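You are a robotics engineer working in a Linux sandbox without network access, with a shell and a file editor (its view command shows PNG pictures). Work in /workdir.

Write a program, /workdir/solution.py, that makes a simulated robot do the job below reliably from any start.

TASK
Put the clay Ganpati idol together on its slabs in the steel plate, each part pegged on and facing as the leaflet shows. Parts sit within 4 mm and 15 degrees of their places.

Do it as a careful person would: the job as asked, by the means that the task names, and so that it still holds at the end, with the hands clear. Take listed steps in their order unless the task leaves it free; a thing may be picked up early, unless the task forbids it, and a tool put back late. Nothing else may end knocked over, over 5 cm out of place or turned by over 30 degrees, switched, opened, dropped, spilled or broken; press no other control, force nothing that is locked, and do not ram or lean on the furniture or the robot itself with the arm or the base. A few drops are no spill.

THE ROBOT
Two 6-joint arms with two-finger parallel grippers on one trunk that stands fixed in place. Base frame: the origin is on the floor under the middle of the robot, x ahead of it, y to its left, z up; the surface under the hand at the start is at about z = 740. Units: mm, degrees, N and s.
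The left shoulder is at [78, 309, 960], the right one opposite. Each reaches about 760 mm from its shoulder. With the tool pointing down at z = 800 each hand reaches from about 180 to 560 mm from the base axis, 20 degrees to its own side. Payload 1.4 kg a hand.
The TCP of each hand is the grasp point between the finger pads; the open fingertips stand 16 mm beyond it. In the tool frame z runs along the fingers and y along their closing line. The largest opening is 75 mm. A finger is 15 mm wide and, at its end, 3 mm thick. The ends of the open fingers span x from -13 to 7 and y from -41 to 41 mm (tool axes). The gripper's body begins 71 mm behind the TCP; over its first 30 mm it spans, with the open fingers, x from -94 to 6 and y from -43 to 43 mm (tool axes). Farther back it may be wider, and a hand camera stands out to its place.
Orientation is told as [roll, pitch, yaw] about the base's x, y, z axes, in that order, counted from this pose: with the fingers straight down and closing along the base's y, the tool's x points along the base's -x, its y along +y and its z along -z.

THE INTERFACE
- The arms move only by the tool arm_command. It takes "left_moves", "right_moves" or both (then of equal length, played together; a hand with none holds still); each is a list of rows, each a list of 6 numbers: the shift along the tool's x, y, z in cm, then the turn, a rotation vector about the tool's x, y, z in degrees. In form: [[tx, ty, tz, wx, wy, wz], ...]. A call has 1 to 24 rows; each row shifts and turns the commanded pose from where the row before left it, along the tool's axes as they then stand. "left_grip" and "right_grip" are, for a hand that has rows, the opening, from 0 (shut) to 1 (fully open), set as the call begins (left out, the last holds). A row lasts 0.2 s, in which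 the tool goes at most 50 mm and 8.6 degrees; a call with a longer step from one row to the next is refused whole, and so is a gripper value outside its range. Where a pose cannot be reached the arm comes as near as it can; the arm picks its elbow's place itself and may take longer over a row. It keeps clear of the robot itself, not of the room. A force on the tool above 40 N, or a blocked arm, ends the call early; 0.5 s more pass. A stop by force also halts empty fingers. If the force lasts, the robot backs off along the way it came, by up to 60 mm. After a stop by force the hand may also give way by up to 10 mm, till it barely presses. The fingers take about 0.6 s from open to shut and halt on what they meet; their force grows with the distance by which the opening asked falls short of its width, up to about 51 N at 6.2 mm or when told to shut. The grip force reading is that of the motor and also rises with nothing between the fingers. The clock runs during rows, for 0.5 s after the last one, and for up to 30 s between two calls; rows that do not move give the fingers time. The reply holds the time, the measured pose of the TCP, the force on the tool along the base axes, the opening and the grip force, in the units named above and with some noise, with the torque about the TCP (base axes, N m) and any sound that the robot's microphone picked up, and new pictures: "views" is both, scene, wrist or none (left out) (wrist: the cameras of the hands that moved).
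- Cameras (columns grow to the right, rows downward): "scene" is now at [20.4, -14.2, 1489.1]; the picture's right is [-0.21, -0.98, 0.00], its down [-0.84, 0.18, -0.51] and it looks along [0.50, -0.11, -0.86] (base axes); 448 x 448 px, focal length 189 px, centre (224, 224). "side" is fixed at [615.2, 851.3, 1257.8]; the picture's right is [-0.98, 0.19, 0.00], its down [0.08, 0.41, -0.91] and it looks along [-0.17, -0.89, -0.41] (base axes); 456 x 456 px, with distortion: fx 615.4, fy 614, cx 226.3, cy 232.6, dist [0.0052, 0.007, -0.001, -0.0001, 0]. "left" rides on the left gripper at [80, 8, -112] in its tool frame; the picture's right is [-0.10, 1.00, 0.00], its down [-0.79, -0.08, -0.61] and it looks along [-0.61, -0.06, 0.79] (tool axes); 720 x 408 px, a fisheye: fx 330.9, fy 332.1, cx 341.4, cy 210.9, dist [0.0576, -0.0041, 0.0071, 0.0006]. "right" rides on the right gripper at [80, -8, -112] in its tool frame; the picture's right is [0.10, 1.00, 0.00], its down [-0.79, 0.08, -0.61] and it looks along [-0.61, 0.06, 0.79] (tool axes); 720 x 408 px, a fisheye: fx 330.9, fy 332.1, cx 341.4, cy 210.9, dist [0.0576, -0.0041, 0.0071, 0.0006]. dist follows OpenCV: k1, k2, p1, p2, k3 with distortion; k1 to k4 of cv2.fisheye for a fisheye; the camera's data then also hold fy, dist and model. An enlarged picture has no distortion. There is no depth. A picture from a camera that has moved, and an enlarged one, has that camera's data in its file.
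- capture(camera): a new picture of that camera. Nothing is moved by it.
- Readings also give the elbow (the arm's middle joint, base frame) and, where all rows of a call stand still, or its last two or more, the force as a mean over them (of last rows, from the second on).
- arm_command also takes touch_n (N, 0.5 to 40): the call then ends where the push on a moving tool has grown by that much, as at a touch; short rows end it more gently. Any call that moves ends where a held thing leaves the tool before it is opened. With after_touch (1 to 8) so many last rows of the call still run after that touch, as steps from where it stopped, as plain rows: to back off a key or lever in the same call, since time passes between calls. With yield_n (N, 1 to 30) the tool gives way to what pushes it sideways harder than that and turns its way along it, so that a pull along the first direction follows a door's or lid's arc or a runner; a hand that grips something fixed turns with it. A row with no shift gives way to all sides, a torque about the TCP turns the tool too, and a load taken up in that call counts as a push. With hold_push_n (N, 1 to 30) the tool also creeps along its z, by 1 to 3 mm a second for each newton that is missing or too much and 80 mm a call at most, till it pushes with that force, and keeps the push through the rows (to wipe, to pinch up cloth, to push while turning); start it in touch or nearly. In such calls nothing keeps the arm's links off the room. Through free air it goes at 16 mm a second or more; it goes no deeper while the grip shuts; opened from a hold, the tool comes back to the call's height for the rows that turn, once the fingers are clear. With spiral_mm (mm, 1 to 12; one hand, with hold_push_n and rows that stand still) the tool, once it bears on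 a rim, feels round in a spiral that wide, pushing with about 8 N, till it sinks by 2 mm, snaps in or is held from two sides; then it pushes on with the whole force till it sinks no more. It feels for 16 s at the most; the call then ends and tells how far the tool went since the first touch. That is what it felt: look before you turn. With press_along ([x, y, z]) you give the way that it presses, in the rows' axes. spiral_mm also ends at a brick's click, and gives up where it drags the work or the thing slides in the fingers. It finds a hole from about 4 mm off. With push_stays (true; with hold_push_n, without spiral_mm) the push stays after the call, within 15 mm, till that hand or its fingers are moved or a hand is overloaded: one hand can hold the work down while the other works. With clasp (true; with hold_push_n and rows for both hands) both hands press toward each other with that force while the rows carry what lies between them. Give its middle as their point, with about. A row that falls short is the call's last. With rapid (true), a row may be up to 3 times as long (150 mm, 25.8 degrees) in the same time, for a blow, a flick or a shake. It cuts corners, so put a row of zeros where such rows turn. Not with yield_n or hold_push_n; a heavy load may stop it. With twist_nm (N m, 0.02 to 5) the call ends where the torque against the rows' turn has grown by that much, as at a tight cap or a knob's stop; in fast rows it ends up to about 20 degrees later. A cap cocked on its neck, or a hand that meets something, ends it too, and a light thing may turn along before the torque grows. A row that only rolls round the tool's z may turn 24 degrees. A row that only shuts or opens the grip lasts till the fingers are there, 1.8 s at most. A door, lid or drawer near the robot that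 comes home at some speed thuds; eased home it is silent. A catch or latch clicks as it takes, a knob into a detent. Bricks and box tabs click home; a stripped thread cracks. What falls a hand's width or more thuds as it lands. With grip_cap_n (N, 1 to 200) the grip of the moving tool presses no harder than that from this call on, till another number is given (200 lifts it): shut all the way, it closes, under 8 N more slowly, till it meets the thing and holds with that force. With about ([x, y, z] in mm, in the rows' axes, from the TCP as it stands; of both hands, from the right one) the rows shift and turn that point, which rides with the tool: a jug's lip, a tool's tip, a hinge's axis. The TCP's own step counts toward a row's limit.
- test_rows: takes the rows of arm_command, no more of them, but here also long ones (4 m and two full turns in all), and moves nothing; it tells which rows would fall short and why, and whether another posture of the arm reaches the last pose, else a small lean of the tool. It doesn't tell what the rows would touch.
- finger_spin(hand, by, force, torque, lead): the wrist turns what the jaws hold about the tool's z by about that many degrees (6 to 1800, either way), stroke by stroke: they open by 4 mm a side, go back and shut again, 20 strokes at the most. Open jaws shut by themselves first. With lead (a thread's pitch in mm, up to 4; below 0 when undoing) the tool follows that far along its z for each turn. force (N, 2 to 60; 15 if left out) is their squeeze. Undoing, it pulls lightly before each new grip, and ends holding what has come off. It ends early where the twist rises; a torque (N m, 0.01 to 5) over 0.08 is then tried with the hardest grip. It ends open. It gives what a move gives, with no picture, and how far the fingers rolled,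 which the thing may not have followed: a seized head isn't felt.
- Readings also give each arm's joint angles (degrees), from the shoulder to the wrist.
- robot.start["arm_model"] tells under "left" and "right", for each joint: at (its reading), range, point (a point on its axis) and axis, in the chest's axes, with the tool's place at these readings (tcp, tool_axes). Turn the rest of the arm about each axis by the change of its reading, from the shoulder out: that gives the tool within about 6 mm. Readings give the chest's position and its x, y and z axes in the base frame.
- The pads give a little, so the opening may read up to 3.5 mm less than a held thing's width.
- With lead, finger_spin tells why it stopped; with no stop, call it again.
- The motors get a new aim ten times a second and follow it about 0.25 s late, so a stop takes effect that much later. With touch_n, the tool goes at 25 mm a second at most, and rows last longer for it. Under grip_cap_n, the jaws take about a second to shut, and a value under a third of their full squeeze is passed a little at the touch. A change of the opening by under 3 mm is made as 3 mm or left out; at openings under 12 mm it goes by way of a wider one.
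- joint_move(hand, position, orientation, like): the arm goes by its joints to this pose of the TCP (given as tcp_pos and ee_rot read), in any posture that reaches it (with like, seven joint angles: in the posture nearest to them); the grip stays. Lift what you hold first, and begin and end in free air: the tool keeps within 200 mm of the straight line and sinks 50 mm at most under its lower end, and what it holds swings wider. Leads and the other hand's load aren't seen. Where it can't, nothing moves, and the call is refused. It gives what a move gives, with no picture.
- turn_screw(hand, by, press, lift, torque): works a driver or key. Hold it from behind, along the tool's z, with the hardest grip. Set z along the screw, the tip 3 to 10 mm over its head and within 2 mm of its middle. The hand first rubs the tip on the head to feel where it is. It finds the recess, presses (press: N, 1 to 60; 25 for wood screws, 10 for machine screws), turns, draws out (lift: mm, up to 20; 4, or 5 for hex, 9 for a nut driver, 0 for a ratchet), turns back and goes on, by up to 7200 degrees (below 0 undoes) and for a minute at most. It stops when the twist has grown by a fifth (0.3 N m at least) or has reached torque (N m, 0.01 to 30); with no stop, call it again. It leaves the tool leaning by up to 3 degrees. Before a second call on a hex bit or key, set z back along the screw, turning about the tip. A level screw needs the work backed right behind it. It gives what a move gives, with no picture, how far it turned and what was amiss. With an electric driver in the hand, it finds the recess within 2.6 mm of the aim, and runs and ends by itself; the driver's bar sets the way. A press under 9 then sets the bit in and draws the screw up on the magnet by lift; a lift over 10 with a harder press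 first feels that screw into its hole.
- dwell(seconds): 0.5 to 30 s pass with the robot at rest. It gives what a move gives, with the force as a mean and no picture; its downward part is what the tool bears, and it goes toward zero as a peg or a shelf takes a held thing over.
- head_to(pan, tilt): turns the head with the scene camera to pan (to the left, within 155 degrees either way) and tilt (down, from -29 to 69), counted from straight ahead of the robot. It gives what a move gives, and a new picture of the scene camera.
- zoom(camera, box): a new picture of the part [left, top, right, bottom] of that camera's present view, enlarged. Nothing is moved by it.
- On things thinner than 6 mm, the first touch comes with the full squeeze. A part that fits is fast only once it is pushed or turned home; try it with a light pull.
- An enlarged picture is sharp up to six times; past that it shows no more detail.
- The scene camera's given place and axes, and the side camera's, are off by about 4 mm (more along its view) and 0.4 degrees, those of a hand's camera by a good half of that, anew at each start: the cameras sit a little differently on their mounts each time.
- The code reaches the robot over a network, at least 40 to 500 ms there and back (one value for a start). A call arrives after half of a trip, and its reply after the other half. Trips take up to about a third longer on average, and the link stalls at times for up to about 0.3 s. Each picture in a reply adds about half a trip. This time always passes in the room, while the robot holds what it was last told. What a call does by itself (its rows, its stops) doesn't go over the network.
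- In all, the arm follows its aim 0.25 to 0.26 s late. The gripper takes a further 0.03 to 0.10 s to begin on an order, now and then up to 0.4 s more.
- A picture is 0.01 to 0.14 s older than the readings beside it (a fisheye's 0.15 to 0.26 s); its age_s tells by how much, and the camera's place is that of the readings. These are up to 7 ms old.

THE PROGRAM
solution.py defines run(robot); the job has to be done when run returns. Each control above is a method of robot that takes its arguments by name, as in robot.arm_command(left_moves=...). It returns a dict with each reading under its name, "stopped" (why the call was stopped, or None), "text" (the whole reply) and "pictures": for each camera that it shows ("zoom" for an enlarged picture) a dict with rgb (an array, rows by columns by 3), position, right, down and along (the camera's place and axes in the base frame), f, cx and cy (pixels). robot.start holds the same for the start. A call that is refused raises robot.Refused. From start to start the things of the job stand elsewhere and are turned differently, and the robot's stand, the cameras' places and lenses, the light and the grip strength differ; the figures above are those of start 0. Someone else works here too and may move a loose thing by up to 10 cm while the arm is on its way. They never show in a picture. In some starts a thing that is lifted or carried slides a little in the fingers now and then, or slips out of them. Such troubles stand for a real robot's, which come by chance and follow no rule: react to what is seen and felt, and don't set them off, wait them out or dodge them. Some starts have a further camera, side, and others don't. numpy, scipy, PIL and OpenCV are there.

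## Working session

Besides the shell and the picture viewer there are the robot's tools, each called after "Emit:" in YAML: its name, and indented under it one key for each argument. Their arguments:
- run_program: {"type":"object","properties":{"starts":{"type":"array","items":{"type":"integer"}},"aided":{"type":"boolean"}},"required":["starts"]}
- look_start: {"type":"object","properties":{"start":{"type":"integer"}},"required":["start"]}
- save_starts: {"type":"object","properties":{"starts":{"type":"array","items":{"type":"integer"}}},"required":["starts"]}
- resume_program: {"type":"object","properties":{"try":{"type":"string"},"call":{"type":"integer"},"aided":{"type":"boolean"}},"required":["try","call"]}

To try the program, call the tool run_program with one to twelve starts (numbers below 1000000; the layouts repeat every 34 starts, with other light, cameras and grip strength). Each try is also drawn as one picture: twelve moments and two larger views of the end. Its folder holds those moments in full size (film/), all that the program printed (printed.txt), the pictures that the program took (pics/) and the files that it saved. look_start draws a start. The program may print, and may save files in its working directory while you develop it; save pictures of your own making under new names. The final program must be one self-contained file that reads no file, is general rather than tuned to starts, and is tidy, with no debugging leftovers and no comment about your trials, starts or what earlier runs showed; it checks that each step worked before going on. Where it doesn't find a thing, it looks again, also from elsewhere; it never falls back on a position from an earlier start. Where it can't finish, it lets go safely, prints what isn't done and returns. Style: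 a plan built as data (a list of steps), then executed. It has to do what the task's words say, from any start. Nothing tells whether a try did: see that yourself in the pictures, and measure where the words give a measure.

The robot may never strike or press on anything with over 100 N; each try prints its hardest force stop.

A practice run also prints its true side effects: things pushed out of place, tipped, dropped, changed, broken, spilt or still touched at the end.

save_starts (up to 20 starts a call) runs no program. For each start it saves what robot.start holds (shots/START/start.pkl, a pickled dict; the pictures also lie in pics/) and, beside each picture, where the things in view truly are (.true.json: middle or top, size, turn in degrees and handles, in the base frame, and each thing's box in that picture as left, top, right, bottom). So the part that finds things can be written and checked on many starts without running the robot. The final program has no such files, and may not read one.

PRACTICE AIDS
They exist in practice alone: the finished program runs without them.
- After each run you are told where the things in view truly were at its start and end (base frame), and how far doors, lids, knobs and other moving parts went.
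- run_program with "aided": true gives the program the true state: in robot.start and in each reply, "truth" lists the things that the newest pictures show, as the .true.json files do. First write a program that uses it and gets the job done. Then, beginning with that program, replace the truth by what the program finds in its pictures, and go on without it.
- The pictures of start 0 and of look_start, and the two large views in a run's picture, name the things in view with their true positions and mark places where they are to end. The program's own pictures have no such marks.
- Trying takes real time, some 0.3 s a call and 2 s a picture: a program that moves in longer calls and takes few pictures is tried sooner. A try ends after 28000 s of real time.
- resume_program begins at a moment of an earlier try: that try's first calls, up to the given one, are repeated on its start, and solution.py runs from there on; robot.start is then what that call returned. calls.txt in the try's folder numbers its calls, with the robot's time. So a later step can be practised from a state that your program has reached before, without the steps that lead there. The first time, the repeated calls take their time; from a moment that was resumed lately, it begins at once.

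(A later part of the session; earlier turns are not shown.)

```bash
cd /workdir; cat src/42_shapes.py src/43_parts.py src/44_outlines.py
```

```text
# ======================================================================== the parts' shapes, upright and facing -y

def peg(p, foot, radius=2.5, height=11):
    return lathe(p - foot, (radius, -4), (radius, height - 3.5), (0.4 * radius, height))


def belly(p):
    clay = trim(3, egg(p, (0, 0, -8.5), (27.7, 27.8, 28.1)), p[..., 2] - 15.0, -28 - p[..., 2])
    return union(clay, peg(p, (0, 0, 16.2), 2.5, 11.3))


def chest(p):
    p = mirror(p, X)
    body = blend(4, egg(p, (0, -0.7, -9.2), (28.5, 22.0, 26.8)), limb(p, (0, 1.0, -3.0, 14.6), (34, 1.5, -1.3, 13.0)))
    clay = trim(3, body, p[..., 0] - 40.7, p[..., 2] - 8.9, -21 - p[..., 2])
    return union(clay, peg(p, (32.2, 1.5, 10.3)), peg(p, (0, -0.5, 10.3)))


def right_leg(p):
    thigh = limb(p, (-4.8, 21.7, -4.9, 12.7), (-18.7, -13.1, -4.8, 14.2))
    shin = limb(p, (-15.9, -13.8, -5.7, 12.8), (11.9, -23.9, -8.2, 9.2))
    foot = limb(p, (17.3, -24.9, -9.1, 8.1), (25.4, -29.4, -5.3, 6.7), (29.8, -30.4, -1.9, 2.9))
    clay = trim(3, blend(2, thigh, shin, foot), p[..., 2] - 7.1, -17 - p[..., 2])
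    return union(clay, peg(p, (-14.2, -0.1, 6.0)))


def left_leg(p):
    return right_leg(p * [-1, 1, 1])


def blessing_arm(p):
    upper = limb(p, (-2.0, 11.0, -15.6, 9.8), (5.5, 21.4, 14.3, 10.3))
    fore = limb(p, (-0.9, 7.1, -16.2, 9.9), (0.9, -18.6, -16.7, 9.1))
    palm = egg(p, (1.2, -25.9, -9.8), (9.2, 4.8, 12.6))
    fingers = block(p, (1.0, -27.6, 0.0), (8.5, 2.4, 8.5), 2)
    return trim(2, blend(2, upper, fore, palm, fingers), p[..., 0] - 11.3, -24 - p[..., 2])


def open_arm(p):
    upper = limb(p, (4.5, 19.2, -15.3, 9.8), (-3.1, 29.8, 14.2, 10.3))
    fore = limb(p, (3.5, 16.0, -15.9, 10.2), (1.7, -10.6, -16.6, 9.0))
    palm = trim(2, egg(p, (1.4, -29.3, -16.9), (11.4, 13.9, 9.2)), p[..., 2] + 15.2)
    clay = trim(2, blend(2, upper, fore, palm), -9.0 - p[..., 0], -24 - p[..., 2])
    return union(clay, peg(p, (1.5, -30.7, -15.7), 1.8, 10.5))


def bolster(p):
    p = mirror(p, X)
    roll = blend(2, limb(p, (0, 0, -1.0, 11.6), (11.7, 0, -1.0, 12.2)), egg(p, (23.7, 0, -0.8), (1.8, 2, 2)))
    return trim(2, roll, -21 / 2 - p[..., 2])


def ear(p):
    root = limb(p, (-13.2, 0, -22, 7.8), (-13.8, 0, 6.0, 6.8))
    flap = rounded(2, egg(p * [1, 0, 1], (2.7, 0, 0.3), (19.2, 20, 21.8)), abs(p[..., 1]) - 2.5)
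    return trim(2, blend(2, root, flap), -22 - p[..., 2])


def head(p):
    p = mirror(p, X)
    skull = blend(3, egg(p, (0, 2.1, -8.2), (22.6, 23.9, 25.9)), egg(p, (8.7, -8.2, 3.1), (9.5, 10.0, 9.5)))
    clay = trim(3, skull, -19.4 - p[..., 1], p[..., 2] - 15.0, -27 - p[..., 2])
    tusk = limb(p, (12.9, -11.7, -17.2, 3.7), (16.6, -24.3, -20.3, 1.8))
    mark = block(p, (0, -17.5, 5.1), (0.9, 2.2, 3.6))
    side = np.maximum(p[..., 0], abs(p[..., 2] + 10.9))
    socket = outline(side, p[..., 1], [(-9, -25), (2.7, -25), (2.7, -19), (6, -15), (6, -12), (-9, -12)])
    return union(np.maximum(clay, -socket), tusk, mark, peg(p, (0, 2.1, 14.9)))


def trunk(p):
    nose = limb(p, (0.1, -7.4, 1.4, 9.7), (-0.1, -13.7, -15.4, 8.5), (1.0, -17.1, -28.9, 7.5),
                (5.8, -19.1, -40.7, 6.4), (15.9, -20.1, -44.8, 5.3), (23.3, -20.0, -38.9, 4.3))
    x, y, z = np.moveaxis(p @ rot(X, -20), -1, 0)
    square_peg = outline(np.maximum(abs(x), abs(z)), y, [(-9, -3), (2.6, -3), (2.6, 12.6), (1, 15.5), (-9, 15.5)])
    return union(trim(2, nose, p[..., 1]), square_peg)


def crown(p):
    return lathe(p, (21.6, -22), (21.8, -12.9), (17.7, -11), (18.2, -5.2), (13.3, -2), (13.6, 2.5), (8.0, 7.5),
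                 (7.6, 11.0), (3.1, 15.2), (1.1, 21.3))


def modak(p):
    return lathe(p, (13 / 2, -11), (9.5, -7.8), (9.6, -1.7), (6.2, 4.4), (1.2, 10.8))


def mouse(p):
    body = egg(p, (4.6, 0.7, -2.3), (14.2, 9.2, 10.6))
    snout = limb(p, (-7.7, 0.7, 2.9, 6.6), (-18.3, 0.7, 3.8, 2.2))
    ears = egg(mirror(p - (0, 0.7, 0), Y), (-6.6, 4.8, 8.8), (1.1, 2.7, 3.1))
    tail = limb(p, (16.7, 0.8, -6.3, 2), (20.2, -2.5, -7.4, 1.4), (16.4, -7.1, -7.2, 1.3), (8.8, -8.7, -7.3, 1.5))
    return trim(1, union(blend(3, body, snout), ears, tail), -19 / 2 - p[..., 2])


def halo(p):
    p = mirror(p, X)
    disc = rounded(3, np.hypot(p[..., 0], p[..., 2] - 27.6) - 52.1, abs(p[..., 1] - 0.4) - 5.1)
    stem = outline(p[..., 0], p[..., 2], [(-30, -79), (23.8, -79), (24.0, -58.6), (17.2, -15), (-30, -15)])
    return blend(3, disc, rounded(3, stem, abs(p[..., 1]) - 7.6))


def slabs(p):
    """The two slabs with their pegs; z counts from the table."""
    half = mirror(p, X)
    x, y, z = np.moveaxis(half, -1, 0)
    upper = rounded(7.6, rounded(20.2, x - 85.7, abs(y - 7.4) - 60.8), abs(z - 19) - 8)
    lower = rounded(6.6, rounded(20.3, x - 100.2, abs(y + 5.0) - 85.1), abs(z - 8.1) - 6.7)
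    return union(upper, lower, peg(half, (56.4, 43.7, 27.0)), peg(half, (13.1, 53.7, 27.3)), peg(half, (0, 10.4, 27.4)),
                 peg(half, (52.4, -25.9, 27.6)), peg(p, (40.4, -72.3, 12.4)))


# ======================================================================== the gripper's shapes, in the tool's axes

def finger(p):
    """A finger whose pad lies at y = 0."""
    x, y, z = np.moveaxis(p, -1, 0)
    side = outline(x, z, [(7.0, 16.0), (-4.0, 16.0), (-47.0, -29.0), (-66.0, -44.0), (-85, -50), (-94, -53), (-94, -62),
                          (7.0, -62)])
    back = outline(y, z, [(0, 16), (3.0, 16), (6.5, -8), (22.0, -52), (22.0, -62), (0, -62)])
    return rounded(0.3, side, back)


def wrist(p):
    """The gripper's body with its camera."""
    motor = rounded(3, np.hypot(p[..., 0] + 44, p[..., 1]) - 29, abs(p[..., 2] + 135) - 52)
    return union(block(p, (-44, 0, -74), (50, 44, 12), 2), motor, block(p, (-80, 0, -97), (12, 20, 12), 2),
                 limb(p, (-20, 0, -123, 5), (88, 0, -123, 5)), block(p, (88, 0, -122), (17, 22, 17), 5))
# ======================================================================== the kinds of parts, and their places

@dataclass(frozen=True)
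class Kind:
    """A shape within two corners, the place where it takes its peg, and the turns about z that leave it alike."""
    shape: object
    low: tuple
    high: tuple
    hole: tuple
    alike: int = 1
    way_in: tuple = (0, 0, -1)

    def solid(self):
        return Solid(self.shape, self.low, self.high, float(np.clip(norm(np.subtract(self.high, self.low)) / 140, 0.6, 1.3)))


ROUND = 24
SLABS = Kind(slabs, (-101, -91, 0), (101, 81, 40), (0, 0, 0))
BOLSTER = Kind(bolster, (-26, -13, -11), (26, 13, 12), (0, 0, -10.5), 2)
BELLY = Kind(belly, (-28, -28, -28), (28, 28, 28), (0, 0, -28), ROUND)
RIGHT_LEG = Kind(right_leg, (-34, -35, -17), (34, 35, 18), (-14.6, -13, -17))
LEFT_LEG = Kind(left_leg, (-34, -35, -17), (34, 35, 18), (14.6, -13, -17))
CHEST = Kind(chest, (-41, -23, -21), (41, 22, 22), (0, -0.5, -21))
BLESSING_ARM = Kind(blessing_arm, (-13, -32, -24), (12, 32, 25), (1.2, -2.8, -24))
OPEN_ARM = Kind(open_arm, (-10, -44, -24), (15, 41, 25), (1.35, 5, -24))
HEAD = Kind(head, (-23, -27, -27), (23, 27, 27), (0, 2.1, -27))
TRUNK = Kind(trunk, (-10, -26, -51), (28, 16, 12), (0, 0, 0), way_in=tuple(bearing(90, -20)))
EAR = Kind(ear, (-22, -8, -22), (23, 8, 23), (-13.6, 0, -22))
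CROWN = Kind(crown, (-22, -22, -22), (22, 22, 22), (0, 0, -22), ROUND)
MOUSE = Kind(mouse, (-21, -11, -10), (22, 11, 12), (2.3, 0.6, -9.5))
MODAK = Kind(modak, (-10, -10, -11), (10, 10, 11), (0, 0, -11), ROUND)
HALO = Kind(halo, (-53, -8, -79), (53, 8, 80), (0, 0, -79))
FINGER = Kind(finger, (-95, 0, -63), (8, 23, 17), (0, 0, 0))
WRIST = Kind(wrist, (-96, -45, -190), (106, 45, -60), (0, 0, 0))
# ======================================================================== clay and its outlines in a picture

LAYERS = ((4, 12), (12, 12), (12, 16), (16, 16), (16, 24), (24, 24), (24, 24), (24, 24), (24, 24), (24, 16), (16, 12),
          (12, 12), (12, 5))


@functools.cache
def filters():
    numbers = np.frombuffer(lzma.decompress(base64.b85decode(''.join(WEIGHTS.split()))), np.int8) / np.float32(64)
    pieces = np.split(numbers, np.cumsum([n for ins, outs in LAYERS for n in (9 * ins * outs, outs)]))
    return [(w.reshape(3, len(b), -1), b[:, None, None]) for w, b in zip(pieces[:-1:2], pieces[1::2])]


def clay_maps(rgb):
    """A small U-Net's five maps: clay, and outlines of clay or pegs that face right, down, left and up."""
    def layer(x):
        weights, bias = next(stack)
        rows, stride = x.shape[1], x.shape[2] + 2
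        flat = np.pad(x, ((0, 0), (1, 2), (1, 1))).reshape(len(x), -1)
        taps = np.concatenate([flat[:, k:k + (rows + 2) * stride] for k in range(3)])
        y = sum(weights[k] @ taps[:, k * stride:(k + rows) * stride] for k in range(3))
        return y.reshape(-1, rows, stride)[..., :-2] + bias

    def bent(x, layers=1):
        for _ in range(layers):
            x = layer(x)
            x = np.maximum(x, x / 10)
        return x

    def halve(x):
        return (x[:, ::2, ::2] + x[:, 1::2, ::2] + x[:, ::2, 1::2] + x[:, 1::2, 1::2]) / 4

    stack, (height, width) = iter(filters()), rgb.shape[:2]
    r, g, b = np.log(np.pad(np.moveaxis(rgb, 2, 0), ((0, 0), (0, -height % 16), (0, -width % 16)), 'edge')
                     + np.float32(12))
    light = (r + g + b) / 3
    levels = [bent(np.stack([1.5 * (light - 4.6), 3 * (r - b) - 1, 4 * (r + b - 2 * g),
                             8 * (light - cv2.GaussianBlur(light, (0, 0), 3))]), 2)]
    for layers in (2, 2, 1, 1):
        levels.append(bent(halve(levels[-1]), layers))
    x = levels.pop()
    while levels:
        x = bent(levels.pop() + x.repeat(2, 1).repeat(2, 2))
    return np.moveaxis(expit(layer(x))[:, :height, :width], 0, 2)


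def facings(ways):
    """How much directions in a picture face right, down, left and up."""
    ways = unit(ways)
    return np.maximum(np.concatenate([ways, -ways], -1), 0)


def sample(image, uv):
    """A picture's values at pixels (m, n, 2); nothing beyond its edges."""
    return cv2.remap(image, (uv - 0.5).astype(np.float32), None, cv2.INTER_LINEAR)


def nearest_edges(view, uv, across, reach):
    """For outline pixels with their normals (pixels a mm): how far out (mm) the like edge lies, and its strength."""
    fine = 0.5 / norm(across).mean()
    out = np.arange(-np.ceil(2.5 * reach / fine) - 2, np.ceil(2.5 * reach / fine) + 3) * fine
    answer = np.einsum('ijk,ik->ij', sample(view.edges, uv[:, None] + across[:, None] * out[:, None]), facings(across))
    answer = ndimage.gaussian_filter1d(answer, 1.2)
    before, here, after = answer[:, :-2], answer[:, 1:-1], answer[:, 2:]
    worth = (here >= before) * (here > after) * np.sqrt(here) * np.exp(-0.5 * (out[1:-1] / reach) ** 2)
    best = np.arange(len(uv)), worth.argmax(1)
    between_samples = (before - after)[best] / np.minimum((before - 2 * here + after)[best], -1e-6) / 2
    return (out[1:-1][best[1]] + fine * np.clip(between_samples, -0.5, 0.5),
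            np.clip(here[best] * 2.5 - 0.15, 0, 1) * (worth[best] > 0.01))
```

```bash
cd /workdir; cat src/46_fit.py src/48_survey.py
```

```text
# ======================================================================== fitting solids to pictures

class Play:
    """An unknown small motion in a chain of poses: turns (degrees) and shifts (mm), each with its spread."""

    def __init__(self, turns, shifts):
        self.spread = np.r_[np.broadcast_to(turns, 3), np.broadcast_to(shifts, 3)] + 1e-3
        self.x = np.zeros(6)


def loosely(T, pivot, turns, shifts):
    """The chain of a pose that has play about a point."""
    return pose(p=pivot), Play(turns, shifts), shifted(T, -np.asarray(pivot))


def resolve(chain):
    """The pose at a chain's end, and its plays with their frames."""
    T, plays = np.eye(4), []
    for link in chain:
        if isinstance(link, Play):
            plays.append((link, T @ pose(p=link.x[3:])))
            link = nudge(link.x)
        T = T @ link
    return T, plays


def end_of(chain):
    return resolve(chain)[0]


class Shot:
    """A picture, the chain that moves its camera, things to fit (name: solid, chain) and bodies that only hide them."""

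    def __init__(self, view, camera, things, blockers=()):
        self.maps, self.picture = view.maps, view
        self.camera, self.things, self.blockers = camera or (view.T,), things, list(blockers)
        self.rims, self.matches = {}, {}

    @property
    def view(self):
        return self.picture.at(end_of(self.camera))

    def trace(self, spacing):
        """Finds the things' outlines that should show, in their own axes."""
        view, self.rims = self.view, {}
        bodies = {name: Body(solid, end_of(chain)) for name, (solid, chain) in self.things.items()}
        for name, body in bodies.items():
            if view.shows(view.project(body.centre), -1.3 * body.solid.radius * view.scale(body.centre)):
                points, normals = body.rim(view.eye, [*bodies.values(), *self.blockers], spacing, view)
                if len(points) > 3:
                    self.rims[name] = apply(inv(body.T), points), normals @ body.T[:3, :3]

    def traced(self, name):
        """A thing's outline as it stands now: points, normals, their pixels, and the normals in pixels."""
        view, T = self.view, end_of(self.things[name][1])
        points, normals = apply(T, self.rims[name][0]), self.rims[name][1] @ T[:3, :3].T
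        uv = view.project(points)
        return points, normals, uv, view.project(points + normals) - uv


def fit(shots, reaches=(3, 2, 1.3, 0.9), spacing=1.2):
    """Moves all plays till the outlines lie on the pictures' edges, which are sought within each reach in turn."""
    chains = [chain for shot in shots for chain in (shot.camera, *(chain for _, chain in shot.things.values()))]
    plays = list(dict.fromkeys(link for chain in chains for link in chain if isinstance(link, Play)))
    columns = {play: slice(6 * k, 6 * k + 6) for k, play in enumerate(plays)}
    stiffness = np.concatenate([play.spread for play in plays]) ** -2
    for k, reach in enumerate(reaches):
        slopes, misses, weights = [np.zeros((0, len(stiffness)))], [[]], [[]]
        for shot in shots:
            if k % 2 == 0:
                shot.trace(spacing)
            shot.matches = {}
            for name in shot.rims:
                points, normals, uv, across = shot.traced(name)
                miss, strength = nearest_edges(shot.picture, uv, across, reach)
                slope = np.zeros((len(points), len(stiffness)))
                for sign, chain in ((1, shot.things[name][1]), (-1, shot.camera)):
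                    for play, F in resolve(chain)[1]:
                        lever = np.radians(np.cross(points - F[:3, 3], normals))
                        slope[:, columns[play]] += sign * np.c_[lever @ F[:3, :3], normals @ F[:3, :3]]
                agrees = np.minimum(2 * strength, 1) * np.exp(-(miss / 0.9) ** 4)
                shot.matches[name] = spacing * np.array([agrees.sum(), len(points)])
                slopes.append(slope)
                misses.append(miss)
                weights.append(strength * spacing / (1 + spacing * strength.sum() / 250))
        J, miss, weight = map(np.concatenate, (slopes, misses, weights))
        x, step = np.concatenate([play.x for play in plays]), np.zeros(len(stiffness))
        for scale in np.array([0.8, 0.5, 0.35]) * reach:
            weighted = J.T * (weight / 4 / (scale ** 2 + (miss - J @ step) ** 2))
            step = np.linalg.solve(weighted @ J + np.diag(stiffness), weighted @ miss - stiffness * x)
        for play in plays:
            play.x = play.x + step[columns[play]]


def agreement(shots, name):
    """The share of a thing's outline that the pictures bear out, and the length of outline that they should show."""
    found, length = sum((shot.matches.get(name, 0) for shot in shots), np.zeros(2))
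    return found / max(length, 1), length


def slide(shots, play, reach):
    """Tries shifts of a play up to reach (mm along each axis) and keeps the one that suits the pictures best."""
    fine = max(np.max(reach) / 6, 1.0)
    shifts = np.stack(np.meshgrid(*(fine * np.arange(-n, n + 1) for n in np.rint(np.broadcast_to(reach, 3) / fine))), -1)
    shifts = shifts.reshape(-1, 3)
    worth = -3 * norm(shifts / np.maximum(reach, 1)) ** 2
    for shot in shots:
        shot.trace(3.0)
        blurred = None
        for name in shot.rims:
            moved = [F for link, F in resolve(shot.things[name][1])[1] if link is play]
            seen_from = [F for link, F in resolve(shot.camera)[1] if link is play]
            if len(moved) != len(seen_from):
                points, _, _, across = shot.traced(name)
                if blurred is None:
                    blur = 0.55 * fine * norm(across).mean()
                    blurred = np.sqrt(cv2.GaussianBlur(shot.picture.edges, (0, 0), blur) * np.hypot(1, blur / 1.5))
                by = shifts @ (moved[0] if moved else -seen_from[0])[:3, :3].T
                worth += 3 * np.einsum('ijk,jk->i', sample(blurred, shot.view.project(points + by[:, None])),
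                                       facings(across))
    play.x[3:] += shifts[worth.argmax()]


# ======================================================================== searching a picture for a solid

CELLS = 13


@functools.cache
def silhouettes(solid):
    """A solid seen from all sides: its axes in the camera's, and its outline's points, normals, length and area."""
    sides = np.arange(190) + 0.5
    axes, points, normals, lengths, areas = [], [], [], [], []
    spacing = solid.radius / 16
    for way in bearing(137.508 * sides, np.degrees(np.arcsin(2 * sides / len(sides) - 1))):
        R = frame(way, Z)
        rim, facing = solid.rim(solid.centre - 500 * way, spacing)
        rim = (rim - solid.centre) @ R
        rim = rim[:, :2] * 500 / (500 + rim[:, 2:])
        chosen = np.linspace(0, len(rim) - 1, 40).astype(int)
        axes.append(R.T)
        points.append(rim[chosen])
        normals.append((facing[chosen] @ R)[:, :2])
        lengths.append(len(rim) * spacing)
        areas.append(len(np.unique(np.rint(solid.points @ R[:, :2] / 1.2) @ [1, 1009])) * 1.44)
    rolls = rot(Z, np.arange(0, 360, 15))
    flat = np.swapaxes(rolls[:, None, :2, :2], -1, -2)
    return ((rolls[:, None] @ axes).reshape(-1, 3, 3), np.float32(points @ flat).reshape(-1, 40, 2),
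            np.float32(normals @ flat).reshape(-1, 40, 2), np.tile(lengths, len(rolls)), np.tile(areas, len(rolls)))


def likenesses(solid, view, scale, region, areas):
    """How well the solid's outlines of an area within two bounds suit a region: worth, axes and best pixel of each."""
    axes, points, normals, lengths, area = silhouettes(solid)
    wanted = (area > areas[0]) & (area < areas[1])
    if not wanted.any():
        return np.zeros(0), axes[:0], np.zeros((0, 2))
    cell, side = solid.radius / CELLS, 2 * CELLS + 3
    size = tuple(np.rint(np.array(region.shape[::-1]) / scale / cell).astype(int))
    near = cv2.dilate(np.uint8(region), None, iterations=int(2 * scale) + 1)
    edges = cv2.resize(view.edges * near[..., None], size, interpolation=cv2.INTER_AREA)
    edges = np.sqrt(np.minimum(cv2.GaussianBlur(edges, (0, 0), 0.7) * cell * scale * 0.8, 1))
    inside = cv2.resize(np.float32(region), size, interpolation=cv2.INTER_AREA)
    fill = cv2.GaussianBlur(inside, (0, 0), CELLS / 2, borderType=cv2.BORDER_CONSTANT)
    rows, columns = np.nonzero(fill > 0.72 * fill.max())
    windows = np.lib.stride_tricks.sliding_window_view(np.pad(edges, [(CELLS + 1,) * 2] * 2 + [(0, 0)]), (side,) * 2, (0, 1))
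    u, v = np.moveaxis(np.rint(points[wanted] / cell).astype(int) + CELLS + 1, -1, 0)
    channel = np.where(normals[wanted] > 0, [0, 1], [2, 3])
    probes = sparse.csr_matrix((abs(normals[wanted]).ravel(), (channel * side ** 2 + (v * side + u)[..., None]).ravel(),
                                80 * np.arange(len(u) + 1)), (len(u), 4 * side ** 2))
    answers = probes @ np.ascontiguousarray(windows[rows, columns].reshape(len(rows), -1).T) / 40
    best = answers.argmax(1)
    return ((answers.max(1) - 0.3) * lengths[wanted], view.T[:3, :3] @ axes[wanted],
            (np.c_[columns[best], rows[best]] + 0.5) * region.shape[::-1] / size)
# ======================================================================== what stands on the table

BOARD = TABLE + 12


@dataclass(eq=False)
class Box:
    T: np.ndarray
    half: np.ndarray

    @classmethod
    def standing(cls, centre, size, yaw, top):
        return cls(pose(rot(Z, yaw), (*centre, top - 100)), np.array([size[0] / 2, size[1] / 2, 100]))

    def distance(self, points):
        return block((points - self.T[:3, 3]) @ self.T[:3, :3], 0, self.half)


def level_at(boards, points):
    """The height of the table or of the board under points."""
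    level = np.full(np.shape(points)[:-1], TABLE)
    for board in boards:
        level[board.distance(points * np.array([1, 1, 0]) + Z * TABLE) < 0] = BOARD
    return level


def blobs(mask, least):
    """The connected pieces of a mask that have so many pixels at least, the largest first."""
    _, labels, stats, _ = cv2.connectedComponentsWithStats(np.uint8(mask))
    sizes = stats[:, cv2.CC_STAT_AREA]
    return (labels == k for k in np.argsort(-sizes) if k and sizes[k] >= least)


def pixels_of(mask):
    return np.argwhere(mask)[:, ::-1] + 0.5


def grown(mask, pixels):
    """A mask widened, or narrowed by a negative number."""
    disc = cv2.getStructuringElement(cv2.MORPH_ELLIPSE, (2 * int(abs(pixels) + 0.5) + 1,) * 2)
    return (cv2.dilate if pixels > 0 else cv2.erode)(np.uint8(mask), disc) > 0


def silhouette(body, view, margin=0.0):
    uv = view.project(apply(body.T, body.solid.points))
    mask = np.zeros(view.rgb.shape[:2], bool)
    mask[tuple(uv[view.shows(uv, 0)].astype(int).T[::-1])] = True
    scale = view.scale(body.centre)
    return grown(grown(mask, (margin + 1) * scale), -scale) if mask.any() else mask


def mosaic(tiles, whole, low, high):
    """Enlarged pictures from one eye, matched in brightness to the whole one, as one that looks straight down."""
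    eye, scale = whole.eye, 1.2
    size = np.int32(scale * np.subtract(high, low))
    plan = View(np.zeros((*size, 3), np.uint8), pose(frame(-Z, -Y), eye), scale * (eye[2] - TABLE),
                scale * (np.array(high) - eye[:2])[::-1])
    total, weights = np.zeros((*size, 3), np.float32), np.full((*size, 1), 1e-6, np.float32)
    for tile in tiles:
        height, width = tile.rgb.shape[:2]
        uv = np.dstack(np.meshgrid(np.linspace(20, width - 20, 25), np.linspace(20, height - 20, 25)))
        gain = np.median((sample(whole.rgb, whole.project(eye + 500 * tile.rays(uv))) + 1.0) / (sample(tile.rgb, uv) + 1.0),
                         (0, 1))
        weight = plan.repaint(tile, np.float32(np.outer(np.hanning(height), np.hanning(width)) ** 2))[..., None]
        total += plan.repaint(tile) * np.float32(gain) * weight
        weights += weight
    total /= weights
    plan.rgb = np.uint8(np.minimum(total * (165 / np.percentile(total[::8, ::8].mean(2), 70)), 255))
    return plan


def find_base(plan):
    """The slabs' pose: they are the largest oblong of clay."""
    found = []
    for blob in blobs(grown(grown(plan.clay > 0.5, 8), -8), 15000):
        centre, size, yaw = cv2.minAreaRect(np.float32(plan.on_level(pixels_of(blob), TABLE + 15)[:, :2]))
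        for half_turn in (0, 180):
            T = pose(rot(Z, yaw + half_turn + 90 * (size[0] < size[1])), (*centre, TABLE))
            chain = loosely(T, T[:3, 3], (0, 0, 8), (15, 15, 0))
            shots = [Shot(plan.facing(T[:3, 3], 170, 1.3), (), {SLABS: (SLABS.solid, chain)})]
            slide(shots, chain[1], (20, 20, 0))
            fit(shots, (6, 5, 4, 3, 2, 1.5), 2.5)
            found.append((agreement(shots, SLABS)[0], end_of(chain)))
    share, T = max(found, key=lambda entry: entry[0], default=(0, None))
    return T if share > 0.35 else None


def find_furniture(plan, base):
    """The boards, and boxes round what else is in the way: pegs and post on the boards, cloth, pots, the leaflet."""
    def footprint(mask, level):
        return cv2.minAreaRect(np.float32(plan.on_level(pixels_of(mask), level)[:, :2]))

    r, g, b = np.moveaxis(np.log(cv2.GaussianBlur(plan.rgb, (0, 0), 1) + np.float32(8)), 2, 0)
    clay = grown(plan.clay > 0.5, 3)
    plate = cv2.circle(np.zeros(clay.shape, np.uint8), np.int32(plan.project(base[:3, 3] + 12 * Z)), 190, 1, -1) > 0
    ground = np.median((r - g)[plan.rgb.any(2) & (r > 4.6)])
    ruddy = grown(grown((r - g > ground + 0.2) & ~plate, -2), 2)
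    boards, others, on_board = [], [], np.zeros(clay.shape, np.uint8)
    for blob in blobs(grown(grown(ruddy, 5), -5), 1500):
        centre, size, yaw = footprint(blob, BOARD - 4)
        if min(size) > 120 and blob.sum() > 0.7 * 1.44 * size[0] * size[1] and np.median((g - b)[blob]) > 0.12:
            boards.append(Box.standing(centre, size, yaw, BOARD))
            cv2.fillConvexPoly(on_board, cv2.convexHull(np.int32(pixels_of(blob))), 1)
        elif min(size) > 35 and centre[0] > base[0, 3] - 200:
            others.append(Box.standing(*footprint(blob, TABLE + 10), TABLE + 55))
    tan = grown(on_board, -3) & ~clay & (g - b > 0.25) & (g > np.median(g[on_board > 0]) + 0.2) & ~ruddy
    for blob in blobs(tan, 15):
        points = plan.on_level(pixels_of(blob), BOARD)[:, :2]
        away = unit(points.mean(0) - plan.eye[:2])
        foot = points[points @ away < (points @ away).min() + 6].mean(0)
        tall = blob.sum() > 250
        others.append(Box.standing(foot + 10 * away * tall, (26, 26) if tall else (6, 6), np.degrees(np.arctan2(*base[1::-1, 0])),
                                   BOARD + (84 if tall else 12)))
    ink = cv2.morphologyEx(g, cv2.MORPH_BLACKHAT, np.ones((7, 7), np.uint8)) > 0.13
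    ink &= ~(plate | grown(clay | ruddy | (on_board > 0) | ~plan.rgb.any(2), 7))
    for blob in itertools.islice(blobs(grown(grown(grown(ink, 26), -36), 10), 25000), 1):
        hull = plan.on_level(cv2.convexHull(np.float32(pixels_of(blob)))[:, 0], TABLE)
        sides = np.roll(hull, -1, 0) - hull
        k = np.argmax(norm(sides) * (angle(np.cross(Z, sides), hull.mean(0) - plan.eye) < 90) * abs(unit(sides)[:, 1]))
        print(norm(sides[k]))
        R = frame(Z, sides[k] * -np.sign(sides[k][1]))
        others.append(Box(pose(R, hull[k] + sides[k] / 2 - 14 * R[:, 1]) @ pose(rot(X, -34)) @ pose(p=(0, 100, 130)),
                          np.array([225, 100, 200])))
    return boards, others


@dataclass(eq=False)
class Guess:
    kind: Kind
    T: np.ndarray
    worth: float
    share: float = 0.0


def set_down(kind, T, eye, boards):
    """The pose moved along the sight from an eye until the part rests on the table or a board."""
    points = apply(T, kind.solid.points[::7])
    way = points.mean(0) - eye
    way /= -way[2]
    drop = points[:, 2].min() - TABLE - 6
    for _ in range(2):
        drop = (points[:, 2] - level_at(boards, points + drop * way)).min()
    return shifted(T, drop * way)


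def stood_up(R):
    return rot(np.cross(R[:, 2], Z), angle(R[:, 2], Z)) @ R


def guesses(view, region, kinds, boards, blockers, whole=True):
    """What may lie in a region of a picture that faces it, and how; the likeliest first."""
    scale = view.scale(view.on_level(view.c, BOARD + 10))
    area, rough = region.sum() / scale ** 2, []
    for kind in kinds:
        worth, axes, uv = likenesses(kind.solid, view, scale, region, np.multiply(area, (0.72, 1.4) if whole else (0.15, 3)))
        tilts = angle(axes[:, :, 2], Z)
        for pool, count in ((tilts < 17, 2), (tilts >= 17, 4)):
            for _ in range(count if kind.alike < ROUND else count // 2):
                if pool.any():
                    k = np.flatnonzero(pool)[worth[pool].argmax()]
                    R = stood_up(axes[k]) if tilts[k] < 17 else axes[k]
                    T = pose(R, view.on_level(uv[k], BOARD + 10) - R @ kind.solid.centre)
                    rough.append(Guess(kind, T, worth[k] * (1.15 if tilts[k] < 17 else 1)))
                    like = angle(axes[:, :, 2], R[:, 2]) < 30
                    pool &= ~(like & ((angle(axes[:, :, 0], R[:, 0]) < 30) | (kind.alike == ROUND)))
    refined = []
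    for guess in sorted(rough, key=lambda guess: -guess.worth)[:14 if whole else 24]:
        solid, upright = guess.kind.solid, guess.T[2, 2] > 0.999
        T = set_down(guess.kind, guess.T, view.eye, boards)
        chain = loosely(T, apply(T, solid.centre), (2, 2, 15) if upright else 15, (6, 6, 1))
        shots = [Shot(view, (), {guess: (solid, chain)}, blockers)]
        fit(shots, np.maximum(solid.radius / np.array([10, 14, 20, 40]), 1.3), max(1.3, solid.radius / 25))
        share, length = agreement(shots, guess)
        covered = silhouette(Body(solid, end_of(chain)), view)
        worth = (2 * share - 1) * length + ((covered & region).sum() - 2 * (covered * (1 - view.clay)).sum()) / scale ** 2 / 12
        refined.append(Guess(guess.kind, set_down(guess.kind, end_of(chain), view.eye, boards), worth + 8 * upright, share))
    return sorted(refined, key=lambda guess: -guess.worth)


def recognise(view, wanted, known, boards, within):
    """Finds loose parts of the wanted kinds in a picture, apart from known bodies, at places that within() allows."""
    wanted, known, found = list(wanted), list(known), []
    free = grown(grown(view.clay > 0.5, 1), -1)
    for body in known:
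        free &= ~silhouette(body, view, 2)
    for whole, least in ((True, 0.75), (False, 0.6), (False, 0.4)):
        options = []
        for blob in blobs(grown(grown(free, -2), 2), 60) if wanted else ():
            uv = pixels_of(blob)
            centre = view.on_level((uv.min(0) + uv.max(0)) / 2, BOARD + 10)
            size = norm(uv.max(0) - uv.min(0)) / 2 / view.scale(centre)
            if within(centre) and 7 < size < 150:
                close = view.facing(centre, size + 25, 1.6)
                region = close.repaint(view, np.uint8(blob)) > 0
                likely = guesses(close, region, dict.fromkeys(wanted), boards, known, whole)
                options += [[guess for guess in likely if guess.worth > 0.75 * likely[0].worth or not whole]]
        while options := [left for option in options if (left := [guess for guess in option if guess.kind in wanted])]:
            best = options.pop(int(np.argmax([option[0].share for option in options])))[0]
            if best.share > least:
                wanted.remove(best.kind)
                known.append(Body(best.kind.solid, best.T))
                free &= ~silhouette(known[-1], view, 2)
                found.append(best)
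    return found
```

```bash
cd /workdir; cat src/50_pegs.py src/60_arm.py dev/xp.py dev/rec.py tmp/sv.py; cat solution.py
```

```text
# ======================================================================== pegs and self-calibration

BASE_PEGS = np.array([[56.3, 43, 32], [-56.3, 43, 32], [13.05, 53, 32], [-13.05, 53, 32], [0, 9.7, 32],
                      [52.2, -26.35, 32], [-52.2, -26.35, 32], [40.3, -72.6, 18.3]])


def peg_spots(view, scale):
    """Middles of the tan spots of a peg's size that stand out from plain clay."""
    area = 45 * scale ** 2
    rgb = cv2.GaussianBlur(view.rgb.astype(np.float32), (0, 0), 0.8) + 10
    warm = np.log(rgb[..., 0] / rgb[..., 2])
    coarse = np.clip(warm * 100 + 100, 0, 255).astype(np.uint8)
    warm -= (cv2.medianBlur(coarse, min(int(np.sqrt(area) * 3.5) | 1, 255)).astype(np.float32) - 99.5) / 100
    labels, _ = ndimage.label(warm > 0.25)
    spots = []
    for label, box in enumerate(ndimage.find_objects(labels), 1):
        if not 0.2 * area < (labels[box] == label).sum() < 2.5 * area:
            continue
        box = tuple(slice(max(0, s.start - 5), s.stop + 5) for s in box)
        spot, values = labels[box] == label, warm[box]
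        away = ndimage.distance_transform_cdt(~spot, 'taxicab')
        ring = values[(away > 3) & (away <= 5)]
        peak = np.percentile(values[spot], 70)
        if not ring.size or peak < 0.35 or np.percentile(abs(ring), 85) > 0.12:
            continue
        ground = np.median(ring)
        v, u = ndimage.center_of_mass(np.clip((values - ground) / (peak - ground) * 2.5 - 0.5, 0, 1) * (away <= 2))
        spots.append([u + box[1].start + 0.5, v + box[0].start + 0.5])
    return np.reshape(spots, (-1, 2))


def match_base_pegs(view, base, reach):
    """Which of the base's pegs show where, if they lie within reach (mm) of their expected places."""
    scale = view.scale(base[:3, 3])
    spots, expected = peg_spots(view, scale), view.project(apply(base, BASE_PEGS))
    design = np.c_[expected, np.ones(len(expected))]
    best, best_score = None, 4
    for anchor, spot in itertools.product(expected[[4, 5, 6, 0, 1]], spots):
        if norm(spot - anchor) > reach * scale:
            continue
        guess = expected + spot - anchor
        for tolerance in (9, 6, 4):
            gaps = norm(guess[:, None] - spots)
            nearest, found = gaps.argmin(1), gaps.min(1) < tolerance * scale
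            if found.sum() < 5:
                break
            guess = design @ np.linalg.lstsq(design[found], spots[nearest[found]], rcond=None)[0]
        else:
            score = found.sum() - gaps.min(1)[found].mean() / scale / 4
            if score > best_score and len(set(nearest[found])) == found.sum():
                best, best_score = (np.flatnonzero(found), spots[nearest[found]]), score
    return best


@dataclass
class Sighting:
    """Base pegs in one picture. posture is the arm's joint angles before its zeros are added."""
    camera: str
    view: View
    posture: np.ndarray
    pegs: np.ndarray
    pixels: np.ndarray


def calibrate(sightings, models, base, scene_error):
    """Fits the arms' errors, the scene camera's and the base's place to all sightings; also gives their misses."""
    def unpack(x):
        for k, hand in enumerate(HANDS):
            models[hand].set(x[9 + 15 * k:24 + 15 * k])
        return shifted(base @ pose(rot(Z, x[2])), (x[0], x[1], 0)), nudge(x[3:9])

    def misses(x):
        placed, scene = unpack(x)
        pegs = apply(placed, BASE_PEGS)
        cameras = {hand: iter(models[hand].tool(postures[hand] + models[hand].zeros) @ models[hand].mount)
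                   for hand in HANDS}
        return [(s.view.at(s.view.T @ scene if s.camera == 'scene' else next(cameras[s.camera])).project(pegs[s.pegs])
                 - s.pixels) / s.view.scale(base[:3, 3]) for s in sightings]

    def residuals(x):
        r = np.concatenate(misses(x)).ravel() / 0.6
        return np.r_[r / (1 + (r / 2) ** 2) ** 0.25, x / spread]

    postures = {hand: np.reshape([s.posture for s in sightings if s.camera == hand], (-1, 6)) for hand in HANDS}
    spread = np.r_[30, 30, 10, 0.3, 0.3, 0.3, 3, 3, 7, ArmModel.SPREAD, ArmModel.SPREAD]
    first = np.r_[0, 0, 0, rotvec(scene_error[:3, :3]), scene_error[:3, 3], *(models[hand].errors for hand in HANDS)]
    x = least_squares(residuals, first, x_scale=spread, ftol=1e-4, max_nfev=20).x
    return (*unpack(x), np.array([np.median(norm(m)) for m in misses(x)]))

# ======================================================================== driving one arm

STILL = [0.0] * 6


def rows_through(poses, mm):
    """arm_command rows that lead through the poses; those that a single row can span are left out."""
    def cost(A, B):
        return max(norm(B[:3, 3] - A[:3, 3]) / mm, norm(rotvec(A[:3, :3].T @ B[:3, :3])) / min(8.0, mm / 4))

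    stations = [poses[0]]
    for here, beyond in zip(poses[1:], [*poses[2:], None]):
        if beyond is None or cost(stations[-1], beyond) > 1:
            count = max(1, int(np.ceil(cost(stations[-1], here))))
            stations += list(between(stations[-1], here, np.arange(1, count + 1) / count))
    steps = inv(np.array(stations[:-1])) @ np.array(stations[1:])
    return np.c_[steps[:, :3, 3] / 10, rotvec(steps[:, :3, :3])].tolist(), stations[1:]


class Arm:
    """One arm, moved in true joint angles and true poses. aim is the pose that its motors were last told."""

    def __init__(self, robot, hand):
        self.robot, self.hand = robot, hand
        self.lens = View.of(robot.start['pictures'][hand])
        self.aim = read_pose(robot.start, hand)
        self.model = ArmModel(hand, inv(self.aim) @ self.lens.T)
        self.note(robot.start)

    def note(self, reply):
        self.motors = ik(self.hand, read_pose(reply, self.hand))[0]
        self.gap = reply[self.hand + '_finger_gap']
        self.force = np.array(reply.get(self.hand + '_mean force', reply[self.hand + '_ft_force']))

    @property
    def lag(self):
        return ik(self.hand, self.aim)[0] - self.motors

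    @property
    def posture(self):
        return self.motors + sag(self.hand, self.motors) + backlash(self.lag)

    @property
    def q(self):
        return self.posture + self.model.zeros

    @property
    def tool(self):
        return self.model.tool(self.q)

    def call(self, rows, grip=None, **options):
        if grip is not None:
            options[self.hand + '_grip'] = float(np.clip(grip / 75, 0, 1))
        reply = self.robot.arm_command(**{self.hand + '_moves': rows}, **options)
        self.note(reply)
        return reply

    def send(self, aims, still=0, mm=45, **options):
        """Leads the motors' aim through the poses. Gives why the arm was stopped, if it was."""
        rows, stations = rows_through([self.aim, *aims], mm)
        rows += [STILL] * still
        for first in range(0, len(rows), 24):
            self.aim = stations[min(first + 23, len(stations) - 1)]
            stopped = self.call(rows[first:first + 24], **options)['stopped']
            if stopped:
                self.aim = fk(self.hand, self.motors)
                return stopped
        return None

    def follow(self, path, **options):
        """Goes through true joint angles (n, 6)."""
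        return self.send(fk(self.hand, self.model.motors(np.asarray(path))), **options)

    def steer(self, T, gain=1.0, **options):
        """A short step toward a true pose that goes on from where the joints have come to rest."""
        miss = self.model.solve(T)[0] - self.q
        return self.send([fk(self.hand, self.motors + self.lag + gain * miss)], **options)

    def wait(self, rows=3, **options):
        return self.call([STILL] * rows, **options)

    def look(self, centre, radius):
        """An enlarged picture of a ball round a point; None if the camera doesn't see it."""
        view = enlarge(self.robot, self.hand, self.lens.at(self.tool @ self.model.mount), centre, radius)
        if view is None:
            return None
        self.motors = ik(self.hand, view.T @ inv(self.model.nominal_mount))[0]
        return view.at(self.tool @ self.model.mount)


def enlarge(robot, camera, lens, centre, radius):
    height, width = lens.rgb.shape[:2]
    uv = lens.project(centre)
    if not lens.shows(uv):
        return None
    half = int(np.clip(radius * lens.scale(centre), width / 12, height / 2))
    left, top = (int(np.clip(middle - half, 0, size - 2 * half)) for middle, size in zip(uv, (width, height)))
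    return View.of(robot.zoom(camera=camera, box=[left, top, left + 2 * half, top + 2 * half])['pictures']['zoom'])
import sys; sys.path.insert(0,'/workdir/dev')
from lib import *
from rec import Rec
np.set_printoptions(precision=1,suppress=True,linewidth=200)
HAND=np.array([[0,y,z,14] for y in(-42,42) for z in(2,-22)]+[[x,y,-55,28] for x in(-15,-60) for y in(-45,45)]+[[x,y,-88,24] for x in(-15,-75) for y in(-35,35)]+[[-44,0,-120,36],[-44,0,-165,38],[-95,0,-195,45],[-44,0,-215,42],[80,0,-112,26],[30,0,-118,16]],float)
def balls(a,q):
    F=a.model.links(q); P=[apply(F[-1],HAND[:,:3]),apply(F[2],np.linspace([20,0,50],[245,0,60],5)),apply(F[1],np.linspace([0,0,0],[0,0,264],4))]
    return np.concatenate(P,-2),np.r_[HAND[:,3],[45]*5,[50]*4]
class X_:
    def __init__(s,robot,seed=0):
        s.r=Rec(robot); s.arm={h:Arm(s.r,h) for h in HANDS}; s.truth=robot.start['truth']; b=s.truth[0]; s.base=pose(rot(Z,b['yaw']),[*b['centre'][:2],740]); s.rng=np.random.default_rng(seed)
        s.halo=np.array(s.truth[8]['centre'])+[236,-13,0]; s.post=np.array(s.truth[1]['centre'])+[110,140,0]; s.floor=815; s.tall=[]
    def ok(s,h,q,low=None):
        P,r=balls(s.arm[h],q); o=s.arm[OTHER[h]]; Q,rr=balls(o,o.q); n=len(HAND)+5
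        good=(norm(P[...,:,None,:]-Q)-r[:,None]-rr).min((-1,-2))>18
        P=P[...,:n,:]; r=r[:n]; need=np.full(P.shape[:-1],float(low or s.floor))
        if not low:
            need[norm(P[...,:2]-s.halo[:2])<45+r]=915; need[norm(P[...,:2]-s.post[:2])<80+r]=850
        for c,rad,z in s.tall: need=np.where(norm(P[...,:2]-c[:2])<rad+r,np.maximum(need,z),need)
        rel=P-s.base[:3,3]
        good&=~((rel[...,0]+r>140+0.4*np.clip(rel[...,2]-20,0,300))&(abs(rel[...,1])<260+r)&(rel[...,2]<330+r)).any(-1)
        good&=(P[...,2]-r>need).all(-1)&(P[...,1]-r>-730).all(-1)&((P[...,0]-r>110)|(abs(P[...,1])-r>380))[...,:len(HAND)].all(-1)
        return good
    def route(s,h,q,tries=300):
        q0=s.arm[h].q
        def line(a,b): return np.linspace(a,b,int(abs(a-b).max()/3)+2)[1:]
        if s.ok(h,line(q0,q)).all(): return line(q0,q)
        for k in range(tries):
            m=np.clip((q0+q)/2+s.rng.normal(0,10+k/6,6),LIMITS[:,0]+8,LIMITS[:,1]-8); p=np.r_[line(q0,m),line(m,q)]
            if m[2]>35 and s.ok(h,p).all(): return p
    def go(s,h,T,tries=300,**k):
        q,m=s.arm[h].model.solve(T); p=s.route(h,q,tries) if m>2 else None
        if p is None: return False
        st=s.arm[h].follow(p,**k)
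        if st: s.r.say('STOP',st)
        return True
    def line(s,h,T,**k):
        a=s.arm[h]; return a.follow(a.model.solve(between(a.tool,T,np.linspace(0,1,8)[1:]))[0],**k)
    def park(s,h):
        a=s.arm[h]; q=np.array([SIDE[h]*100,-10,105,75,0,0.]); p=s.route(h,q)
        a.follow(p if p is not None else np.linspace(a.q,q,30))
    def cams(s,h,target,n,dist,el,axis=None,cone=90):
        a=s.arm[h]; r=s.rng; d=bearing(r.uniform(0,360,n),r.uniform(*el,n))
        if axis is not None: d=d[angle(d,axis)<cone]; n=len(d)
        R=frame(-d,r.normal(size=(n,3)))@rot(X,-r.uniform(12,20,n)); T=pose(R,target+d*r.uniform(*dist,n)[:,None])@inv(a.model.mount)
        q,m=a.model.solve(T); k=m>5; T=T[k]; q=q[k]; return T[s.ok(h,q)] if len(T) else T
    def calibrate(s,n=9):
        S=[]; s.r.tag='cal'
        for h in HANDS: s.park(h)
        for h in HANDS:
            a=s.arm[h]; k=0
            for T in s.cams(h,s.base[:3,3]+[0,0,25],4000,(190,400 if h=='left' else 320),(22,88)):
                if not s.go(h,T,tries=20,still=3): continue
                v=a.look(s.base[:3,3]+[0,0,25],125); m=match_base_pegs(v,s.base,50)
                if m: S.append(Sighting(h,v,a.posture,*m)); k+=1
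                if k>=n: break
            s.park(h)
        M={h:s.arm[h].model for h in HANDS}; B,_,miss=calibrate(S,M,s.base,np.eye(4)); s.W=B@inv(s.base); s.base=B
        s.r.say('cal',miss); s.r.mark(errors={h:M[h].errors for h in HANDS},W=s.W,base=B)
    def part(s,i):
        t=s.truth[i]; return s.W@pose(rot(Z,t['yaw']),t['centre'])
    def settle(s,h,T,n=4,tol=.5,gain=.85):
        a=s.arm[h]; out=[]
        for _ in range(n):
            e=a.tool[:3,3]-T[:3,3]; out.append(e)
            if norm(e)<tol: break
            a.steer(T,gain=gain,still=2)
        else: out.append(a.tool[:3,3]-T[:3,3])
        s.r.say('settle',*out)
    def grasps(s,h,P,point,close,width,tilts=(0,15,25,35)):
        a=s.arm[h]; out=[]
        for t in tilts:
          for sg in(1,-1):
            for tt in {t,-t}:
              y=P[:3,:3]@unit(close)*sg; z=rot(y,tt)@-Z; T=pose(np.stack([np.cross(y,z),y,z],1),apply(P,point)); 
              low=apply(T,[[7,0,16],[-8,0,16]])[:,2].min(); floor=P[2,3]-s.height/2
              T=shifted(T,-z*max(0,floor+3.5-low)/-z[2]); m=min(a.model.solve(T)[1],a.model.solve(shifted(T,(0,0,75)))[1])
              if m>4: out.append((t-m/10,T))
        return [T for _,T in sorted(out,key=lambda o:o[0])]
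    def pick(s,h,i,cap=20):
        point,close,width=GR[i]; s.height=s.truth[i]['size'][2]; P=s.part(i); a=s.arm[h]
        for T in s.grasps(h,P,point,close,width):
            if not s.go(h,shifted(T,(0,0,max(75,845-T[2,3]))),grip=min(75,width+20)): continue
            s.line(h,shifted(T,(0,0,6)),still=2,mm=20); s.settle(h,T,2,1.)
            r=a.wait(8,grip=0,grip_cap_n=cap); s.r.say('grip',i,a.gap,r[h+'_finger_force'],a.force,r['stopped']); G=inv(a.tool)@P; s.at=a.tool
            st=s.line(h,shifted(T,(0,0,20)),still=2,mm=5); s.r.say('lift',st,a.gap,a.force)
            s.line(h,shifted(T,(0,0,max(75,860-T[2,3]))),mm=20,still=2); s.r.say('up',a.gap,a.force); return G
GR={1:((0,0,-4),X,56),2:((0,0,-4),Y,44),3:((-12,10,-3),(.92,-.38,0),25),7:((12,10,-3),(.92,.38,0),25),4:((3,17,4),X,20),8:((-3,26,4),X,20),5:((0,0,2),Y,23),9:((0,0,2),Y,23),6:((5,0,5),Y,10),10:((5,0,5),Y,10),11:((0,3,-3),X,45),13:((0,0,-8),X,43),14:((0,0,0),X,19),15:((3,0,0),Y,18)}
import pickle,cv2,numpy as np
class Rec:
    """Wraps the robot and logs every call."""
    def __init__(s,robot):
        s.r=robot; s.start=robot.start; s.Refused=robot.Refused; s.n=0; s.tag=None; s.last=robot.start; s.keep('start',{},robot.start)
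    def keep(s,name,args,r):
        e={k:v for k,v in r.items() if k!='pictures'}
        e['pictures']={k:{**p,'rgb':cv2.imencode('.png',p['rgb'])[1]} for k,p in r.get('pictures',{}).items()}
        e.update(_name=name,_args=args,_tag=s.tag,_n=s.n); s.put(e)
    def put(s,e):
        with open('log.pkl','ab') as f: pickle.dump(e,f)
    def mark(s,**k): s.put(dict(_name='mark',_tag=s.tag,_n=s.n,pictures={},**k))
    def say(s,*a):
        with open('say.txt','a') as f: print(s.n,'t%.0f'%s.last.get('t',0),*a,file=f)
    def __getattr__(s,name):
        def f(**a):
            r=getattr(s.r,name)(**a); s.n+=1
            if 't' in r and 'left_tcp_pos' in r: s.last=r
            s.keep(name,a,r); return r
        return f
import sys; sys.path.insert(0,'/workdir/dev')
from data import *
K=dict(belly=BELLY,chest=CHEST,rleg=RIGHT_LEG,lleg=LEFT_LEG,bless=BLESSING_ARM,open=OPEN_ARM,bolster=BOLSTER,ear=EAR,head=HEAD,trunk=TRUNK,crown=CROWN,modak=MODAK,mouse=MOUSE,halo=HALO)
def plan_of(s):
    D=start_data(s); T=[mkview(d) for d in D['views'] if d['h']=='scene']; L=load(f'runs/007_start{s}'); e=[e for e in L if 'scene' in e['pictures']][-1]; w=vw(e,'scene'); z=[e for e in L if e['_tag']=='base'][0]
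    sc=T[0].T@inv(vw(z).T); return D,mosaic(T,w.at(sc@w.T),(150,-760),(930,600))
def boxes(im,v,bs,col):
    for b in bs:
        c=np.array(list(itertools.product([-1,1],repeat=3)))*b.half; P=apply(b.T,c); P[:,2]=np.maximum(P[:,2],740); uv=v.project(P).astype(int)
        for i,j in itertools.combinations(range(8),2):
            if bin(i^j).count('1')==1: cv2.line(im,uv[i],uv[j],col,2)
if __name__=='__main__':
  ims=[]
  for s in map(int,sys.argv[1:]):
    t0=time.process_time(); D,p=plan_of(s); t1=time.process_time(); B=find_base(p); t2=time.process_time(); boards,others=find_furniture(p,B); t3=time.process_time()
    F=recognise(p,[K[k] for k in KIND.values()],[Body(SLABS.solid,B)],boards,lambda c:norm((c-B[:3,3])[:2])>150 and c[0]<B[0,3]+330 and c[0]>B[0,3]-260); P=pickle.load(open(f'tmp/poses_{s}.pkl','rb')); out=[]
    for i,k in KIND.items():
        g=min([g for g in F if g.kind is K[k]],key=lambda g:norm(g.T[:3,3]-P[i][:3,3]),default=None)
        if g is None: out.append(k+' MISSING'); continue
        d=norm(g.T[:3,3]-P[i][:3,3]); a=min(norm(rotvec(P[i][:3,:3].T@g.T[:3,:3]@rot(Z,360/g.kind.alike*n))) for n in range(g.kind.alike))
        if d>6 or a>12 or g.share<.7: out.append('%s d%.0f a%.0f q%.2f'%(k,d,a,g.share))
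    print(s,'%.1f %.1f %.1f %.1f'%(t1-t0,t2-t1,t3-t2,time.process_time()-t3),B[:2,3]-D['B'][:2,3],len(boards),len(others),out,flush=True)
    im=p.rgb.copy(); boxes(im,p,boards,(0,255,255)); boxes(im,p,others,(255,0,255))
    for g in F:
        for q in p.project(Body(g.kind.solid,g.T).rim(p.eye)[0]).astype(int): cv2.circle(im,q,1,(0,255,0) if g.share>.7 else (255,0,0),-1)
    ims.append(cv2.resize(im[:,150:],None,fx=.62,fy=.62,interpolation=cv2.INTER_AREA))
  ims=(ims+[ims[0]*0])[:6]; cv2.imwrite('tmp/a.png',np.concatenate([np.concatenate(ims[i:i+2],1) for i in range(0,len(ims)-1,2)])[...,::-1])
import sys; sys.path.insert(0,'/workdir/dev')
from xp import *
import pickle
def run(robot):
    x=X_(robot,3); r=x.r; g=x.rng; out=[]
    for h in HANDS: x.go(h,pose(rot(Z,SIDE[h]*-70)@DOWN,(440,SIDE[h]*230,950)),still=3)
    c={h:ik(h,x.arm[h].aim)[0] for h in HANDS}
    def step(tag,dqs):
        k={}
        for h in HANDS:
            Q=c[h]+np.cumsum(np.r_[np.zeros((1,6)),dqs],0); T=fk(h,Q); s=inv(T[:-1])@T[1:]; k[h+'_moves']=np.c_[s[:,:3,3]/10,rotvec(s[:,:3,:3])].tolist(); c[h]=Q[-1]
        rep=robot.arm_command(**k); out.append((tag,[c[h] for h in HANDS],[ik(h,read_pose(rep,h))[0] for h in HANDS],rep['t']))
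    E=np.eye(6)
    for j in range(5):
        for sg in(1,-1):
            for _ in range(28): step(('ramp',j),[E[j]*sg*(.06 if j in(0,) else .09)])
    for _ in range(8): step('still',[E[0]*0]*2)
    for mode in('plain','slow','dither','dither2'):
        for _ in range(22):
            d=g.normal(0,1,6)*[.2,.4,.4,.6,.4,.4]
            if mode=='plain': rows=[d]
            if mode=='slow': rows=[d/10]*10
            if mode=='dither': rows=np.diff([E[0]*0]+[d+np.array([.3,.9,.9,.9,.6,.6])*(-1)**k*(1-k/10) for k in range(11)],axis=0)
            if mode=='dither2': rows=np.diff([E[0]*0]+[d+np.array([.3,.9,.9,.9,.6,.6])*np.sin(k*np.pi/2+.78)*1.41*(1-k/20) for k in range(21)],axis=0)
            step(mode,list(rows)+[E[0]*0]*2)
    for _ in range(5):
        for sg in(1,-1): step('j2',[E[1]*sg*.25]*6+[E[0]*0]*2)
    pickle.dump(out,open('out.pkl','wb'))
```

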